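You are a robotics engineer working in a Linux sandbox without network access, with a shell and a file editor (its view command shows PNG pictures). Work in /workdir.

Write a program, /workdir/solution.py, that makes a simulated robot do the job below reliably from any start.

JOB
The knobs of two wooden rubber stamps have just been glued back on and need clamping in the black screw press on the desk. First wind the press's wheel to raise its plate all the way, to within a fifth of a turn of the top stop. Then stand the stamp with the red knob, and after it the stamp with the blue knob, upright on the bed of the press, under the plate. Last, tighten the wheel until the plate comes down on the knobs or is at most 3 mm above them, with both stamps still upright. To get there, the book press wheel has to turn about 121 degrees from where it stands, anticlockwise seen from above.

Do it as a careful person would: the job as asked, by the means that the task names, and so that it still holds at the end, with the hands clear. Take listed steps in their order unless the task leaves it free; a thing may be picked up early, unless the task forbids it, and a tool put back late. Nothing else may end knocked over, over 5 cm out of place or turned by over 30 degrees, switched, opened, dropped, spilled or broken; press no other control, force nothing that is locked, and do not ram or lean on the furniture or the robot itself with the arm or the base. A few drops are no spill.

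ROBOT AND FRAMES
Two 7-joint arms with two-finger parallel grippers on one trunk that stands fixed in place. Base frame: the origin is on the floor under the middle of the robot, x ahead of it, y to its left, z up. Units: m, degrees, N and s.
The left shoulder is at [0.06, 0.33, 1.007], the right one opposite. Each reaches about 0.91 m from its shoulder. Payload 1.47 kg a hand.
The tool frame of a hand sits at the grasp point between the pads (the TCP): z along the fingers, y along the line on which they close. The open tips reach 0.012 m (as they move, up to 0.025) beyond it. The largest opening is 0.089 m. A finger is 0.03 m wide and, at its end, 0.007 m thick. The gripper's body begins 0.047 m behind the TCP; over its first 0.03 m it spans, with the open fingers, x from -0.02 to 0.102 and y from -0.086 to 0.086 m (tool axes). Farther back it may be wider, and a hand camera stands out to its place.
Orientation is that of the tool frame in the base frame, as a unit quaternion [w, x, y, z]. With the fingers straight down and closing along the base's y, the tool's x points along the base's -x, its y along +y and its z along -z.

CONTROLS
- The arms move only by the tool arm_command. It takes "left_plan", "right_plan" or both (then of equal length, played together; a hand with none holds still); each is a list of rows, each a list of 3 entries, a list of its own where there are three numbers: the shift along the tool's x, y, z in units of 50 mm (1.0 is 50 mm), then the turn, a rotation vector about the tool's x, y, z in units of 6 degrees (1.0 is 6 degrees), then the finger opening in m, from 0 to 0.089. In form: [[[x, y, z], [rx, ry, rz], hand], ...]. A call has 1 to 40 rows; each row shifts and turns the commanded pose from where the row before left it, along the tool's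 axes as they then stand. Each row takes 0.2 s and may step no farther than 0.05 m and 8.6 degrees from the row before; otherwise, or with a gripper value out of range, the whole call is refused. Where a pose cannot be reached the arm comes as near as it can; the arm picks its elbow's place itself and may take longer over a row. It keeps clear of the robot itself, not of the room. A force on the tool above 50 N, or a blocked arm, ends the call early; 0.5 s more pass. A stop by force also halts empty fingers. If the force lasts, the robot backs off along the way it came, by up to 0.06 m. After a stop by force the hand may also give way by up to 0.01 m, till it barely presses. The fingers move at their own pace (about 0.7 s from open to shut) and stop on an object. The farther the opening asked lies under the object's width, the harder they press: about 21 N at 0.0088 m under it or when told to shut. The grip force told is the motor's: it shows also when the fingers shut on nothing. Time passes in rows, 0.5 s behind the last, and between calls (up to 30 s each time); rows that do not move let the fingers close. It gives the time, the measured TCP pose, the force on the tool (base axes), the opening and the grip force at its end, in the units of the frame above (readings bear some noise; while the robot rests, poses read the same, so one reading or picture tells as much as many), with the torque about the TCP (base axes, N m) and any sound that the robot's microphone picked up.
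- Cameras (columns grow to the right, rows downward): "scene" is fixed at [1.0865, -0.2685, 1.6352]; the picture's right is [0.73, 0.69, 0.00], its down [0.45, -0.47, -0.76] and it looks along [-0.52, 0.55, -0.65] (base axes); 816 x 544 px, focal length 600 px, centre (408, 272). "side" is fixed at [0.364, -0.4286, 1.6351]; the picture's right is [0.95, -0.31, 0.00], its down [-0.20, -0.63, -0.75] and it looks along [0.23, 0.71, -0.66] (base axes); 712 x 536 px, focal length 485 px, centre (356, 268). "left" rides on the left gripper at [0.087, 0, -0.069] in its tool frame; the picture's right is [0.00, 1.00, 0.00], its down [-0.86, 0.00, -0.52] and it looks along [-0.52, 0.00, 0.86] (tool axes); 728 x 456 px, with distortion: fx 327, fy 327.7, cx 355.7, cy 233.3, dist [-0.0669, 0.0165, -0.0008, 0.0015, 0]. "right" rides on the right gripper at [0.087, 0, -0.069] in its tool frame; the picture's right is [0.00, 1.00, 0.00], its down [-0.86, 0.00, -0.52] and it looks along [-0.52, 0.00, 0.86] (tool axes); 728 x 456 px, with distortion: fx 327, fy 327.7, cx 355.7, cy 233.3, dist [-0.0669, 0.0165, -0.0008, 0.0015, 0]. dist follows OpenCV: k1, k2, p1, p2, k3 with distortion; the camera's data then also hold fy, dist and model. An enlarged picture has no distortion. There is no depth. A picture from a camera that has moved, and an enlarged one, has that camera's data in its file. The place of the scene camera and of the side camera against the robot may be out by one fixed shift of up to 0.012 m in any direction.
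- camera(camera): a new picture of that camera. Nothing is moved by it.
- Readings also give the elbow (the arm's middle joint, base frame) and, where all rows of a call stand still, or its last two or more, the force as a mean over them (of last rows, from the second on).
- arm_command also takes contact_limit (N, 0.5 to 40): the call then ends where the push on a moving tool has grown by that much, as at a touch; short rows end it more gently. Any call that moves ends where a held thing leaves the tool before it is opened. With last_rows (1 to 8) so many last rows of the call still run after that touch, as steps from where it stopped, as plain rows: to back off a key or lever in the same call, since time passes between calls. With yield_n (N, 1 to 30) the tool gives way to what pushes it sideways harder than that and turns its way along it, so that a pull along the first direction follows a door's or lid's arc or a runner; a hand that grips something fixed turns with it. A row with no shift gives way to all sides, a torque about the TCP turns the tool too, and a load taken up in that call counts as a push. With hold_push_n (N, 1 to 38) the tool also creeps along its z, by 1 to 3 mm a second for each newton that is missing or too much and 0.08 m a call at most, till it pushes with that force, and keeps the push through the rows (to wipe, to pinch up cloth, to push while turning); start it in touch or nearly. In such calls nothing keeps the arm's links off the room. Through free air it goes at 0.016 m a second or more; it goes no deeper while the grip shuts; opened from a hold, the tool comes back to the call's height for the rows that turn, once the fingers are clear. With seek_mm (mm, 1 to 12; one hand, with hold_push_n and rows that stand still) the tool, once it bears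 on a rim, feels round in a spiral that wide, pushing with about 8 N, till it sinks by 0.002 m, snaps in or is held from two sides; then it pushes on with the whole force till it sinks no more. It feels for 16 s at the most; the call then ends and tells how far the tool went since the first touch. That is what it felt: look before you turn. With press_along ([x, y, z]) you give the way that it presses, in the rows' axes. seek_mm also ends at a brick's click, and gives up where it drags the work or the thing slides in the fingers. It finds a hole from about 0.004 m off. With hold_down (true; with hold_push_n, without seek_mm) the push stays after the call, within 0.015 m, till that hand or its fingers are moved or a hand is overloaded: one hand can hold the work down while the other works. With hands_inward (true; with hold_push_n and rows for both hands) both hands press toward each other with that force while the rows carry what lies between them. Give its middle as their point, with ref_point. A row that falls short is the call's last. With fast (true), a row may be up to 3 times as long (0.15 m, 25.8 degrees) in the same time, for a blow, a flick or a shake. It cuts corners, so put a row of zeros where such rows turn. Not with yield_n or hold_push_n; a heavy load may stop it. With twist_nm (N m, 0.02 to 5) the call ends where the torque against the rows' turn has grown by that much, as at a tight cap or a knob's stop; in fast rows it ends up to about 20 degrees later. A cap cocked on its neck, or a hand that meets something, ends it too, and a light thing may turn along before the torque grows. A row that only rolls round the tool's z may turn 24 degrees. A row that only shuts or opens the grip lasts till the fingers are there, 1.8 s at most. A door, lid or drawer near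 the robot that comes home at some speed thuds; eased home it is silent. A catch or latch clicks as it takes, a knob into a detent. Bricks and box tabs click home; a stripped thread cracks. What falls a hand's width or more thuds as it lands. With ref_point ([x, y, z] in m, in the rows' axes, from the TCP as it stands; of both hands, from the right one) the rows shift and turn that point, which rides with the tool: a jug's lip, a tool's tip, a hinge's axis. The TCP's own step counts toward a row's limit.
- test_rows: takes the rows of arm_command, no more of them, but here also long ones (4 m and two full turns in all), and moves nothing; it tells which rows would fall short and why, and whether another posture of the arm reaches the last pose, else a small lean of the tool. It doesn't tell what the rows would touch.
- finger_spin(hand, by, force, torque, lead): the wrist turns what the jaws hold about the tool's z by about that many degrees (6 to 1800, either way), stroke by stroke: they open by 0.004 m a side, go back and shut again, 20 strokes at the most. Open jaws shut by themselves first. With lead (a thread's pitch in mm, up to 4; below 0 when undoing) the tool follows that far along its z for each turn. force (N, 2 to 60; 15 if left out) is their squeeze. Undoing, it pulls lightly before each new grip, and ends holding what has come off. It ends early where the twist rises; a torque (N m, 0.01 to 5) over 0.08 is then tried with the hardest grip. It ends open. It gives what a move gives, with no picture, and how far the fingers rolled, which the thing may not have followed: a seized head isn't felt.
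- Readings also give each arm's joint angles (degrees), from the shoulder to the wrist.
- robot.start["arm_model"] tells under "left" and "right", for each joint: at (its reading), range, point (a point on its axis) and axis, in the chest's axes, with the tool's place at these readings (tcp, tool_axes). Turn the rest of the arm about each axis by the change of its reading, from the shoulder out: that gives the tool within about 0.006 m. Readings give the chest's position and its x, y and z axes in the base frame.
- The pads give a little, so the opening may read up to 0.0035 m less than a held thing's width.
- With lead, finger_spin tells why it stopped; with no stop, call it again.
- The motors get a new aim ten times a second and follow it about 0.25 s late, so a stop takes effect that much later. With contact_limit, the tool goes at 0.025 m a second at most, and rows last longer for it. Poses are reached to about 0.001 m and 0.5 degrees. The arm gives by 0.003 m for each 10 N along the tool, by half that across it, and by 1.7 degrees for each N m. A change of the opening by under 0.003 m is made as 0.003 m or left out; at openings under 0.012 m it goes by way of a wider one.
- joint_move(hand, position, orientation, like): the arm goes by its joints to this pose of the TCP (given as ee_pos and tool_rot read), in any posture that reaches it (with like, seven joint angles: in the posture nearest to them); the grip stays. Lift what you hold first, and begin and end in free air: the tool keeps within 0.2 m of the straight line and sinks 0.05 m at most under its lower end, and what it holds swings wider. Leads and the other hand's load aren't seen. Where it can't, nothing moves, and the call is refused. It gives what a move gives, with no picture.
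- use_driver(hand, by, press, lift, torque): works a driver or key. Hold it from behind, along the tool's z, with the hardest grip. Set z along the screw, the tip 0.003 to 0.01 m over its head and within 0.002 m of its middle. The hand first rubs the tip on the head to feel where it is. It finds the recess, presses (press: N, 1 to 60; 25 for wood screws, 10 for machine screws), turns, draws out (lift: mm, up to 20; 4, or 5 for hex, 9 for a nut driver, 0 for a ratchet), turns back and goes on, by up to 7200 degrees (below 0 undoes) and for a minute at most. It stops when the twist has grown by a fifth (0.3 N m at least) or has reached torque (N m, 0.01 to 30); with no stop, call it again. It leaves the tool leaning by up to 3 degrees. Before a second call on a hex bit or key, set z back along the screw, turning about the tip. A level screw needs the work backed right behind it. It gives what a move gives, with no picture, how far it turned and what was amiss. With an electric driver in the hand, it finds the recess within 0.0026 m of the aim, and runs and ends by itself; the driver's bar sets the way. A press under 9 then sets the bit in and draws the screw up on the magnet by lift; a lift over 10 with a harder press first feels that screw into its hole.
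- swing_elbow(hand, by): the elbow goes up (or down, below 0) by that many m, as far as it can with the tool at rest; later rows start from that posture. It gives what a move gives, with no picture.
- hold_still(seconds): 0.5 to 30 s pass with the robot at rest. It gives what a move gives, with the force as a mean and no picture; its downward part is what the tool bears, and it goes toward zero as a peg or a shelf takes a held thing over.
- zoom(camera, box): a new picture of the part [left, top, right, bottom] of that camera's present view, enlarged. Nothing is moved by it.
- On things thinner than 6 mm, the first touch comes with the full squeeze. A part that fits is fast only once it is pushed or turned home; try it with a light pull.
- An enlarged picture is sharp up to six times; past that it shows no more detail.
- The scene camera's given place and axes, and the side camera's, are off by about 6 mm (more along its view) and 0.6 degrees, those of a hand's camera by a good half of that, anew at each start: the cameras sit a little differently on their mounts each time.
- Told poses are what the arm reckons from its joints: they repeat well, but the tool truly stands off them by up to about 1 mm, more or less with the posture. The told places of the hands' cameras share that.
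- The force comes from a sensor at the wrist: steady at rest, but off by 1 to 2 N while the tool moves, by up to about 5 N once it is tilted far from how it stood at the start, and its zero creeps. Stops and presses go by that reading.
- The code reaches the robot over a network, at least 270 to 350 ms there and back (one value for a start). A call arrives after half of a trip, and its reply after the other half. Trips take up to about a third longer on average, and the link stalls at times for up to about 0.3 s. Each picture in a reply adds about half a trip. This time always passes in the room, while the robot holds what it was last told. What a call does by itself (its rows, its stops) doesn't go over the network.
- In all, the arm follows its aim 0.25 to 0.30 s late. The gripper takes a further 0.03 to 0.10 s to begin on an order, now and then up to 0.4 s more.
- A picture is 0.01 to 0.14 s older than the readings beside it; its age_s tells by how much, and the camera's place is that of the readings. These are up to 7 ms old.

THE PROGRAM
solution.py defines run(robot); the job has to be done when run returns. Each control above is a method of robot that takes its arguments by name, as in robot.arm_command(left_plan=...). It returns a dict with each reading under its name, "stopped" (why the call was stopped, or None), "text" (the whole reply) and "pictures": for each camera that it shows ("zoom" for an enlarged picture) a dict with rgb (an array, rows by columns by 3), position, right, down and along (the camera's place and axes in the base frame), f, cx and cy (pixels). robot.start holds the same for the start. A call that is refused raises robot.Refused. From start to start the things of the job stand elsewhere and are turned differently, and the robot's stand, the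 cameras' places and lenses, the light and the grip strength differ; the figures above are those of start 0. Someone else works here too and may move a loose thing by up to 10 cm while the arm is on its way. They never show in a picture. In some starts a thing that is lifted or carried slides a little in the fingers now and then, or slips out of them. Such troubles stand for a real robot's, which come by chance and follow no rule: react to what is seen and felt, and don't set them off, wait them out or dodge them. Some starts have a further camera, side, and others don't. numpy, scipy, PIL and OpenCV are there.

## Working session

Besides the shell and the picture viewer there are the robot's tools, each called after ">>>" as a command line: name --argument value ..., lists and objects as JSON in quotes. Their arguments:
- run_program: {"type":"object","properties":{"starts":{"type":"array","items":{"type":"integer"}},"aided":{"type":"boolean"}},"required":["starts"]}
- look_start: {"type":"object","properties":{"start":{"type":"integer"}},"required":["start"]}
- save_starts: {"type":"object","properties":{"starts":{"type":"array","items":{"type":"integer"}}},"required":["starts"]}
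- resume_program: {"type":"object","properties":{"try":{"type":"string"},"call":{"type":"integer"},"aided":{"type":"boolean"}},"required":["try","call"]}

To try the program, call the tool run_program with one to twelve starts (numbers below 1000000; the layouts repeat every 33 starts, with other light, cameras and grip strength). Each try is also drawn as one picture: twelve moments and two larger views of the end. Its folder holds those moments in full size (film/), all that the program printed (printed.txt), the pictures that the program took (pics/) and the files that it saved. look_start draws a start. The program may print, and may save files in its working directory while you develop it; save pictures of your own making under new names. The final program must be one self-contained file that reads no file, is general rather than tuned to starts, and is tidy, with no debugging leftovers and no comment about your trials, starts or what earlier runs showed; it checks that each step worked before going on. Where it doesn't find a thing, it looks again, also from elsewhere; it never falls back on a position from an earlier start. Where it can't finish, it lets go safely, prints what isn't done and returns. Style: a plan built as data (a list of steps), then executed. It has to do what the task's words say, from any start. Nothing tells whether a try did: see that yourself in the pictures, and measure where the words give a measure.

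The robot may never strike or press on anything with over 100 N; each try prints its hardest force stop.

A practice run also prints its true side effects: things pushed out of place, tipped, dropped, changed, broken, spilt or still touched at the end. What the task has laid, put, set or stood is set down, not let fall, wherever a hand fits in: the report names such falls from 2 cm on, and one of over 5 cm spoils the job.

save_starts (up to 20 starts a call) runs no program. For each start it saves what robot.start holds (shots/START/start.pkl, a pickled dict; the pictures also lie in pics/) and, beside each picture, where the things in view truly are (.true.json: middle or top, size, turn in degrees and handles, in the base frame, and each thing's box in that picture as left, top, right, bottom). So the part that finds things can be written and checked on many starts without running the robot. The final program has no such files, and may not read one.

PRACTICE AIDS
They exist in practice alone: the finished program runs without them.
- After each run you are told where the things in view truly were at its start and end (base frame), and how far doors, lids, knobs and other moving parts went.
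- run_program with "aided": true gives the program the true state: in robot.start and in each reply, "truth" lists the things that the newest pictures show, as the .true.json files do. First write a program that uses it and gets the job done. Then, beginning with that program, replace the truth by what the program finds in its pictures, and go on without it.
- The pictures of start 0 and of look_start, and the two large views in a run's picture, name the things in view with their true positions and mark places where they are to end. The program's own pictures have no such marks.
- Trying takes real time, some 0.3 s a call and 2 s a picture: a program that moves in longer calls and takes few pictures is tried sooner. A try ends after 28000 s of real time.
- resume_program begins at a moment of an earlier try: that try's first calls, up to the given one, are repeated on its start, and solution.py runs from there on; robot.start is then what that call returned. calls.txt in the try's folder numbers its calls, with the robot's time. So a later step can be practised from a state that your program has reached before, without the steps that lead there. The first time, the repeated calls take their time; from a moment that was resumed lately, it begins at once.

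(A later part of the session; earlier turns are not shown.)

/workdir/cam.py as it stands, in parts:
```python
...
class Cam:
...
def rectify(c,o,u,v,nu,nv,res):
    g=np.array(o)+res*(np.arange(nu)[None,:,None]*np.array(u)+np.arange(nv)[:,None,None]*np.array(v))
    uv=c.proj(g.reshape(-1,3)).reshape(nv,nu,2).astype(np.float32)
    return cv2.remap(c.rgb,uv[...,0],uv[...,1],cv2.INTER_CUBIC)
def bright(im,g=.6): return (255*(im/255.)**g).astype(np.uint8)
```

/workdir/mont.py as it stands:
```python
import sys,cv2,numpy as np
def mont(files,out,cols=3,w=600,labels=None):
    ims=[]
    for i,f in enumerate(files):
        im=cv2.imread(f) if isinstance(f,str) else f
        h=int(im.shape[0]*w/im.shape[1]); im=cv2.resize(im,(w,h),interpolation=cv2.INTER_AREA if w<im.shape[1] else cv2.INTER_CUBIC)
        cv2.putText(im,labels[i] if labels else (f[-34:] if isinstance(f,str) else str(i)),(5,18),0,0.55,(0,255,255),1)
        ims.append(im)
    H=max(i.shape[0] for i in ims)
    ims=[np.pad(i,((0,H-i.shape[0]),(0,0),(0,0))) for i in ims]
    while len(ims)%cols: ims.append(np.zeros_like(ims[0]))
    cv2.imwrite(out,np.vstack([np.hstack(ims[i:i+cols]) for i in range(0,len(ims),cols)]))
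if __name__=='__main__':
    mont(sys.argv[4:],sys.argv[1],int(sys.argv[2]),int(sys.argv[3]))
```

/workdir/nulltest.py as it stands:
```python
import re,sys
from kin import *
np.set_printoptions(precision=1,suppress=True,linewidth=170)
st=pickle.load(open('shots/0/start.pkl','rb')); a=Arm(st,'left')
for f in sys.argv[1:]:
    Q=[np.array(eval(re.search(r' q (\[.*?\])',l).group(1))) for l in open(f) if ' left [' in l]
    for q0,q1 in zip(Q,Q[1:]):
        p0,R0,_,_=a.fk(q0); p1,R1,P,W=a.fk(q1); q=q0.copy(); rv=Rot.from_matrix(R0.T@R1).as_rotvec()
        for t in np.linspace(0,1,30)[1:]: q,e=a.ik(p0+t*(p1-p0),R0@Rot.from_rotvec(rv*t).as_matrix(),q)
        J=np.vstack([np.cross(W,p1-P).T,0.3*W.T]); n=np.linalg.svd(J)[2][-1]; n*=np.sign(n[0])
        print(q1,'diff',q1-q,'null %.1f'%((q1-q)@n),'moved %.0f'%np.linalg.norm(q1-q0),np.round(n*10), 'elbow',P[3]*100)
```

```bash
cd /workdir; cut -c1-300 runs/007_start0/printed.txt | tail -n +63 | grep -v "name'" | head -20; python3 nulltest.py runs/007_start0/printed.txt | cut -c1-170 | sed -n '1,12p;25,50p'
```

```text
49.2 left [0.6295 0.1695 0.8104] err [-0.1  0.  -0.1] 0.22 F [-0.1, 0.5, 0.1] T [-0.03, 0.0, -0.1] w 0.0499 0.1 q [13.4, 52.2, -1.0, 128.9, -7.3, -76.0, 0.6] stop None
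50.3 left [0.6299 0.17   0.8021] err [-0.1  0.  -0.9] 0.43 F [0.1, 0.7, -0.3] T [-0.06, -0.03, -0.12] w 0.0499 0.1 q [13.0, 54.0, -1.1, 127.6, -8.2, -77.0, 0.8] stop None
51.8 left [0.6301 0.1701 0.803 ] err [0.2 0.1 0.9] 0.16 F [-0.1, -0.2, 0.4] T [-0.05, 0.0, -0.06] w 0.023 20.6 q [13.3, 53.6, -0.9, 127.9, -7.3, -76.5, 0.6] stop None
  h 0.043
   wheel 0.0 crank az 270.0 [[0.79, 0.25, 1.096]]
53.9 left [0.6301 0.1701 0.8029] err [ 0.   0.  -0.1] 0.16 F [-0.1, 0.2, 0.1] T [-0.02, -0.01, -0.04] w 0.0499 0.1 q [13.3, 53.6, -0.9, 127.9, -7.3, -76.5, 0.6] stop None
55.3 left [0.6289 0.1707 0.89  ] err [-1.1  0.7  0. ] 0.40 F [0.1, 0.3, -0.1] T [-0.03, -0.02, -0.07] w 0.0499 0.1 q [12.8, 36.6, -1.1, 136.5, -9.0, -68.5, 1.8] stop None
57.9 left [0.6204 0.3583 0.8903] err [ 0.4 -1.7  0.3] 0.12 F [0.0, 0.2, 0.2] T [-0.03, 0.02, -0.06] w 0.0 16.3 q [1.7, 34.8, -8.0, 142.5, -6.2, -72.6, 5.1] stop None
60.3 left [0.6642 0.3613 0.8297] err [-0.8  1.3 -0.3] 0.26 F [-0.2, 0.3, 0.1] T [-0.03, 0.01, -0.06] w 0.0 16.5 q [1.9, 49.6, -7.9, 128.3, -4.7, -73.2, 6.2] stop None
62.5 left [0.6651 0.3612 0.8063] err [ 0.1  1.2 26.3] 0.35 F [-0.2, 0.3, 1.3] T [-0.04, 0.04, -0.06] w 0.0 15.8 q [1.7, 54.1, -7.4, 125.5, -4.1, -74.9, 6.0] stop stopped in row 2 (left hand): the force on the tool changed by as much as was asked; the commanded pose now lies on the row's line, as far
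64.3 left [0.6201 0.3602 0.8303] err [0.1 0.2 0.3] 0.36 F [0.5, 0.4, 0.1] T [-0.04, 0.02, -0.07] w 0.0301 0.0 q [1.9, 47.3, -7.9, 137.0, -4.9, -79.1, 5.8] stop None
65.6 left [0.6601 0.3601 0.8529] err [ 0.1  0.1 -0.1] 0.47 F [-0.1, 0.4, 0.1] T [-0.04, 0.01, -0.09] w 0.0301 0.1 q [1.6, 45.0, -7.9, 131.4, -5.9, -71.9, 6.3] stop None
68.7 left [0.7078 0.3588 0.8534] err [-52.2  -1.2   0.4] 0.18 F [-0.9, -0.1, 0.0] T [-0.02, -0.01, -0.03] w 0.0301 0.0 q [1.7, 47.9, -7.3, 121.6, -5.0, -64.9, 6.5] stop stopped in row 2 (left hand): the force on the tool changed by as much as was asked; the commanded pose now lies on the row's line,
71.2 left [0.6409 0.3602 0.8524] err [ 0.9  0.2 -0.6] 0.12 F [0.3, 0.4, 0.1] T [-0.04, 0.01, -0.09] w 0.0301 0.0 q [1.6, 43.8, -7.7, 135.2, -5.5, -74.3, 5.6] stop None
72.2 left [0.6606 0.3597 0.843 ] err [ 0.6 -0.3  0. ] 0.17 F [0.0, 0.1, 0.1] T [-0.03, 0.0, -0.04] w 0.0301 0.1 q [1.5, 46.8, -7.3, 130.4, -5.1, -72.5, 5.8] stop None
75.9 left [0.722  0.3605 0.8417] err [-38.    0.5  -1.3] 0.24 F [-0.4, 0.2, -1.5] T [0.0, -0.09, -0.07] w 0.0301 0.0 q [0.9, 51.1, -6.7, 117.4, -5.1, -64.0, 6.4] stop stopped in row 3 (left hand): the force on the tool changed by as much as was asked; the commanded pose now lies on the row's line, a
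77.8 left [0.6394 0.3598 0.8439] err [-0.6 -0.2  0.9] 0.52 F [-0.1, 0.4, 0.1] T [-0.03, 0.02, -0.08] w 0.0301 0.1 q [1.4, 45.2, -6.9, 134.8, -4.4, -74.9, 5.3] stop None
79.1 left [0.6612 0.3599 0.8535] err [ 1.2 -0.1  0.5] 0.16 F [0.8, 0.2, 0.4] T [-0.04, 0.05, -0.07] w 0.0301 0.0 q [0.9, 50.8, -6.5, 127.6, -3.9, -80.6, 5.0] stop None
82.3 left [0.7125 0.3595 0.8515] err [-47.5  -0.5  -1.5] 0.16 F [-0.2, 0.1, -0.3] T [-0.02, -0.01, -0.07] w 0.0301 0.1 q [0.6, 54.2, -6.0, 116.8, -3.7, -73.2, 5.3] stop stopped in row 2 (left hand): the force on the tool changed by as much as was asked; the commanded pose now lies on the row's line,
84.0 left [0.6595 0.3603 0.8547] err [-0.5  0.3  1.7] 0.45 F [-0.1, 0.3, 0.0] T [-0.03, 0.0, -0.07] w 0.0301 0.1 q [0.6, 50.2, -6.2, 128.3, -4.1, -80.3, 5.1] stop None
[ 63.9 -15.4 -66.  127.   38.3  -7.9 -51.3] diff [ 0.1  0.1  0.2 -0.4  2.6  0.1 -2.4] null 3.6 moved 77 [ 0.  0.  1. -1.  7.  0. -7.] elbow [  7.8  40.2 129.5]
[ 111.2  -18.8 -111.4  116.3   34.4  -11.   -50.3] diff [-0.   0.  -0.1  0.1 -0.6  0.   0.6] null -0.8 moved 67 [ 1. -0.  1. -1.  7.  0. -7.] elbow [ 14.6  41.7 127.8]
[ 111.4  -18.7 -111.5  116.3   34.4  -11.   -50.2] diff [ 0.  0. -0.  0. -0.  0.  0.] null -0.1 moved 0 [ 1. -0.  1. -1.  7.  0. -7.] elbow [ 14.6  41.7 127.8]
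[ 161.2  -28.4 -131.2   89.5   87.1  -32.7  -96.9] diff [-11.8  -4.4  17.1   0.1  -7.1  -6.4   0.3] null -23.1 moved 95 [ 5.  3. -7.  0.  3.  3.  1.] elbow [ 23.3  34.7 1
[ 161.4  -34.5 -127.1   82.1   87.8  -35.9 -103.3] diff [-2.2 -1.5  3.9 -0.1 -2.1 -1.8 -0.2] null -5.5 moved 13 [ 4.  3. -7.  0.  4.  3.  0.] elbow [ 25.5  35.2 123.1]
[ 162.5  -37.1 -126.9   78.1   88.5  -36.  -106.5] diff [-0.1 -0.1  0.3 -0.1 -0.1 -0.2 -0.1] null -0.4 moved 6 [ 4.  3. -7.  0.  4.  3.  0.] elbow [ 26.5  35.1 122.2]
[ 164.6  -40.5 -126.5   72.    90.   -37.5 -111.5] diff [-0.1 -0.1  0.3 -0.  -0.2 -0.2 -0. ] null -0.4 moved 9 [ 3.  3. -7. -0.  5.  3. -0.] elbow [ 27.7  34.6 121. ]
[ 166.2  -43.8 -125.7   66.1   91.6  -38.6 -116.6] diff [-0.1 -0.1  0.3 -0.  -0.2 -0.2 -0. ] null -0.4 moved 9 [ 3.  3. -7. -0.  5.  3. -0.] elbow [ 28.8  34.2 119.7]
[ 166.9  -44.2 -125.2   65.3   90.9  -39.  -116.4] diff [-0.2 -0.2  0.5 -0.  -0.4 -0.2  0. ] null -0.7 moved 1 [ 3.  3. -7. -0.  5.  3. -0.] elbow [ 29.   33.9 119.6]
[ 175.   -57.2  -99.3   34.6   81.   -55.9 -143.4] diff [ 2.  -1.3  3.3 -2.4 -2.8 -1.2 -1.8] null -4.9 moved 54 [ 0.  2. -7.  1.  6.  2.  1.] elbow [ 31.4  30.  115.9]
[ 11.8  18.   -3.6 154.6 -12.7 -68.    2.9] diff [-107.9   93.3   88.9    0.6  -28.1    1.9   82.8] null -111.8 moved 294 [ 7.  0. -7. -0. -1. -0.  2.] elbow [ 19.8  30.5
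[ 13.6  38.5  -1.5 135.6  -7.9 -69.3   1.9] diff [-0.2  0.   0.2 -0.   0.   0.  -0.1] null -0.3 moved 29 [ 6.  0. -7. -0. -0. -0.  4.] elbow [ 27.7  27.9 120.4]
[ 13.   54.   -1.1 127.6  -8.2 -77.    0.8] diff [-0.  0.  0. -0. -0. -0. -0.] null -0.0 moved 3 [ 6.  0. -6. -0.  1. -1.  5.] elbow [ 32.1  27.1 113.7]
[ 13.3  53.6  -0.9 127.9  -7.3 -76.5   0.6] diff [-0. -0.  0.  0. -0.  0. -0.] null -0.0 moved 1 [ 6.  0. -6. -0.  1. -1.  5.] elbow [ 32.   26.9 113.9]
[ 13.3  53.6  -0.9 127.9  -7.3 -76.5   0.6] diff [0. 0. 0. 0. 0. 0. 0.] null 0.0 moved 0 [ 6.  0. -6. -0.  1. -1.  5.] elbow [ 32.   26.9 113.9]
[ 12.8  36.6  -1.1 136.5  -9.  -68.5   1.8] diff [-0.2 -0.   0.2  0.   0.   0.  -0.2] null -0.4 moved 21 [ 6.  0. -7. -0. -0. -0.  4.] elbow [ 27.2  28.3 121.1]
[  1.7  34.8  -8.  142.5  -6.2 -72.6   5.1] diff [-0.5 -0.   0.6  0.   0.   0.  -0.3] null -0.9 moved 16 [ 6.  1. -7. -0. -0. -0.  4.] elbow [ 27.   33.1 121.8]
[  1.9  49.6  -7.9 128.3  -4.7 -73.2   6.2] diff [ 0.9  0.1 -1.  -0.   0.  -0.1  0.8] null 1.5 moved 21 [ 6.  1. -6. -0.  0. -0.  5.] elbow [ 31.7  32.9 115.7]
[  1.7  54.1  -7.4 125.5  -4.1 -74.9   6. ] diff [-0.1 -0.   0.1 -0.  -0.   0.  -0.1] null -0.1 moved 6 [ 6.  1. -6. -0.  1. -0.  5.] elbow [ 32.8  32.9 113.7]
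[  1.9  47.3  -7.9 137.   -4.9 -79.1   5.8] diff [-0.1 -0.   0.1  0.  -0.   0.  -0.1] null -0.1 moved 14 [ 6.  1. -6. -0.  0. -0.  5.] elbow [ 31.1  32.9 116.7]
[  1.6  45.   -7.9 131.4  -5.9 -71.9   6.3] diff [-0.2 -0.   0.2  0.  -0.   0.  -0.1] null -0.3 moved 9 [ 6.  1. -7. -0.  0. -0.  5.] elbow [ 30.4  33.  117.7]
[  1.7  47.9  -7.3 121.6  -5.  -64.9   6.5] diff [-0.1 -0.   0.1 -0.   0.   0.  -0.1] null -0.2 moved 12 [ 5.  1. -7. -0. -0. -0.  5.] elbow [ 31.2  32.9 116.5]
[  1.6  43.8  -7.7 135.2  -5.5 -74.3   5.6] diff [-0.2 -0.   0.2  0.  -0.   0.  -0.1] null -0.3 moved 17 [ 6.  1. -7. -0.  0. -0.  5.] elbow [ 30.   33.  118.2]
[  1.5  46.8  -7.3 130.4  -5.1 -72.5   5.8] diff [-0.  0.  0. -0. -0.  0. -0.] null -0.1 moved 6 [ 6.  1. -6. -0.  0. -0.  5.] elbow [ 30.9  33.  117. ]
[  0.9  51.1  -6.7 117.4  -5.1 -64.    6.4] diff [-0.2 -0.   0.2 -0.  -0.   0.  -0.2] null -0.3 moved 16 [ 5.  1. -7. -0. -0. -0.  5.] elbow [ 32.1  33.2 115. ]
[  1.4  45.2  -6.9 134.8  -4.4 -74.9   5.3] diff [-0.2 -0.   0.2  0.  -0.   0.  -0.1] null -0.3 moved 21 [ 6.  1. -6. -0.  0. -0.  5.] elbow [ 30.5  33.  117.6]
[  0.9  50.8  -6.5 127.6  -3.9 -80.6   5. ] diff [-0.1  0.   0.1 -0.  -0.  -0.  -0.1] null -0.1 moved 11 [ 6.  1. -6. -0.  1. -0.  5.] elbow [ 32.   33.2 115.2]
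[  0.6  54.2  -6.  116.8  -3.7 -73.2   5.3] diff [-0.1 -0.   0.2 -0.  -0.   0.  -0.1] null -0.2 moved 14 [ 5.  0. -7. -0.  1. -0.  5.] elbow [ 32.8  33.3 113.6]
[  0.6  50.2  -6.2 128.3  -4.1 -80.3   5.1] diff [-0.1 -0.   0.1  0.  -0.  -0.  -0.1] null -0.1 moved 14 [ 6.  1. -6. -0.  1. -0.  5.] elbow [ 31.8  33.3 115.4]
[  0.4  53.1  -5.9 126.4  -3.9 -82.1   5. ] diff [-0.1 -0.   0.1 -0.  -0.   0.  -0.1] null -0.1 moved 4 [ 6.  0. -6. -0.  1. -0.  5.] elbow [ 32.6  33.4 114.1]
[ 17.7  63.3 -23.  106.2  33.7 -57.7 -19.4] diff [ 6.2  1.7 -7.9  1.   0.8  2.8  6.7] null 12.6 moved 61 [ 5.  2. -6.  1.  0.  2.  5.] elbow [ 33.6  26.3 109.5]
[ 76.4 118.3 -83.9 118.7 -11.8  -5.6 153.8] diff [ 58.9  47.1 -78.8  28.9 -66.6  74.1 142.7] null -147.9 moved 212 [ 0.  1.  1.  0.  7. -0. -7.] elbow [17.1  9.4 86.3]
```

View /workdir/runs/007_start0/film.png

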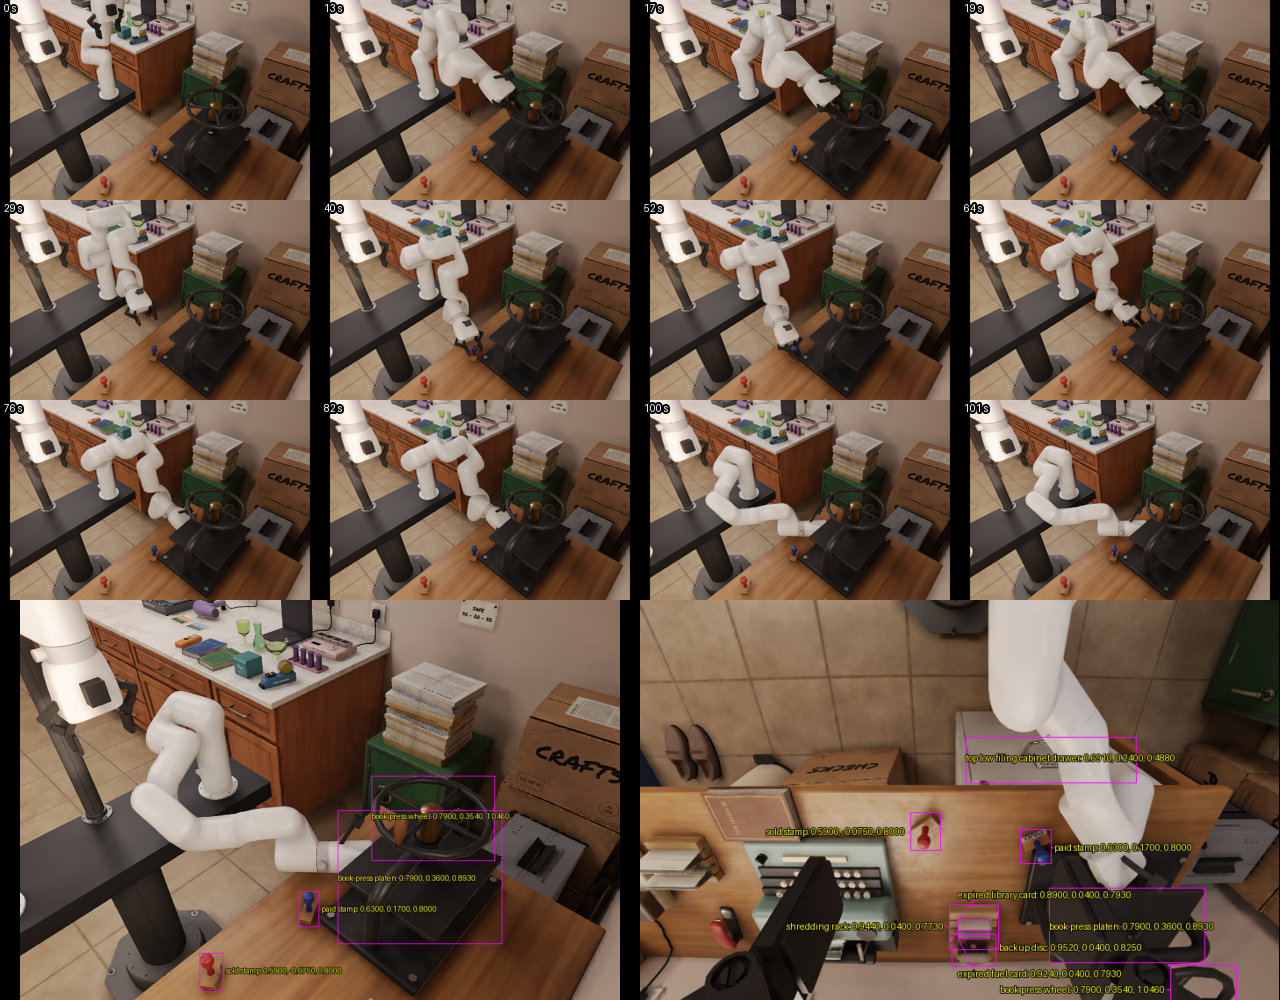

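```bash
cd /workdir; python3 - <<'E'
from cam import *
from mont import mont
def grid(im,u0,v0,res,step=50):
    im=bright(im,.7)[...,::-1].copy()
    for k in range(0,im.shape[1],step): cv2.line(im,(k,0),(k,im.shape[0]),(0,200,0),1); cv2.putText(im,'%.3f'%(u0-k*res),(k,12),0,.35,(0,255,255))
    for k in range(0,im.shape[0],step): cv2.line(im,(0,k),(im.shape[1],k),(0,200,0),1); cv2.putText(im,'%.3f'%(v0-k*res),(0,k+12),0,.35,(0,255,255))
    return im
P='runs/004_start0/pics/'
ims=[]
c=Cam(P+'014_left.png'); d=np.array([.63,.17,0])-c.o; d[2]=0; d/=np.linalg.norm(d); u=np.array([d[1],-d[0],0])
ims.append(grid(rectify(c,np.array([.63,.17,.86])-.06*u,u,(0,0,-1),600,600,.0002),.06,.1,.0002))
ims.append(grid(rectify(c,(.79,.36+.24,1.0),(0,-1,0),(0,0,-1),600,600,.0004),.24,.24,.0004))
c=Cam(P+'012_left.png')
ims.append(grid(rectify(c,(.79,.36+.20,1.08),(0,-1,0),(0,0,-1),600,600,.0004),.20,.32,.0004))
c=Cam(P+'000_left.png')
ims.append(grid(rectify(c,(.79+.3,.36+.3,.76),(0,-1,0),(-1,0,0),600,600,.001),.3,.3,.001))
c=Cam(P+'016_left.png')
ims.append(grid(rectify(c,(.79-.13,.36+.22,.93),(0,-1,0),(0,0,-1),600,600,.0004),.22,.17,.0004))
c=Cam(P+'001_zoom.png')
ims.append(grid(rectify(c,(.79+.3,.36+.3,.785),(0,-1,0),(-1,0,0),600,600,.001),.3,.3,.001))
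mont(ims,'view/a.png',3,600,labels=['']*6)
E
```

```text
(no output)
```

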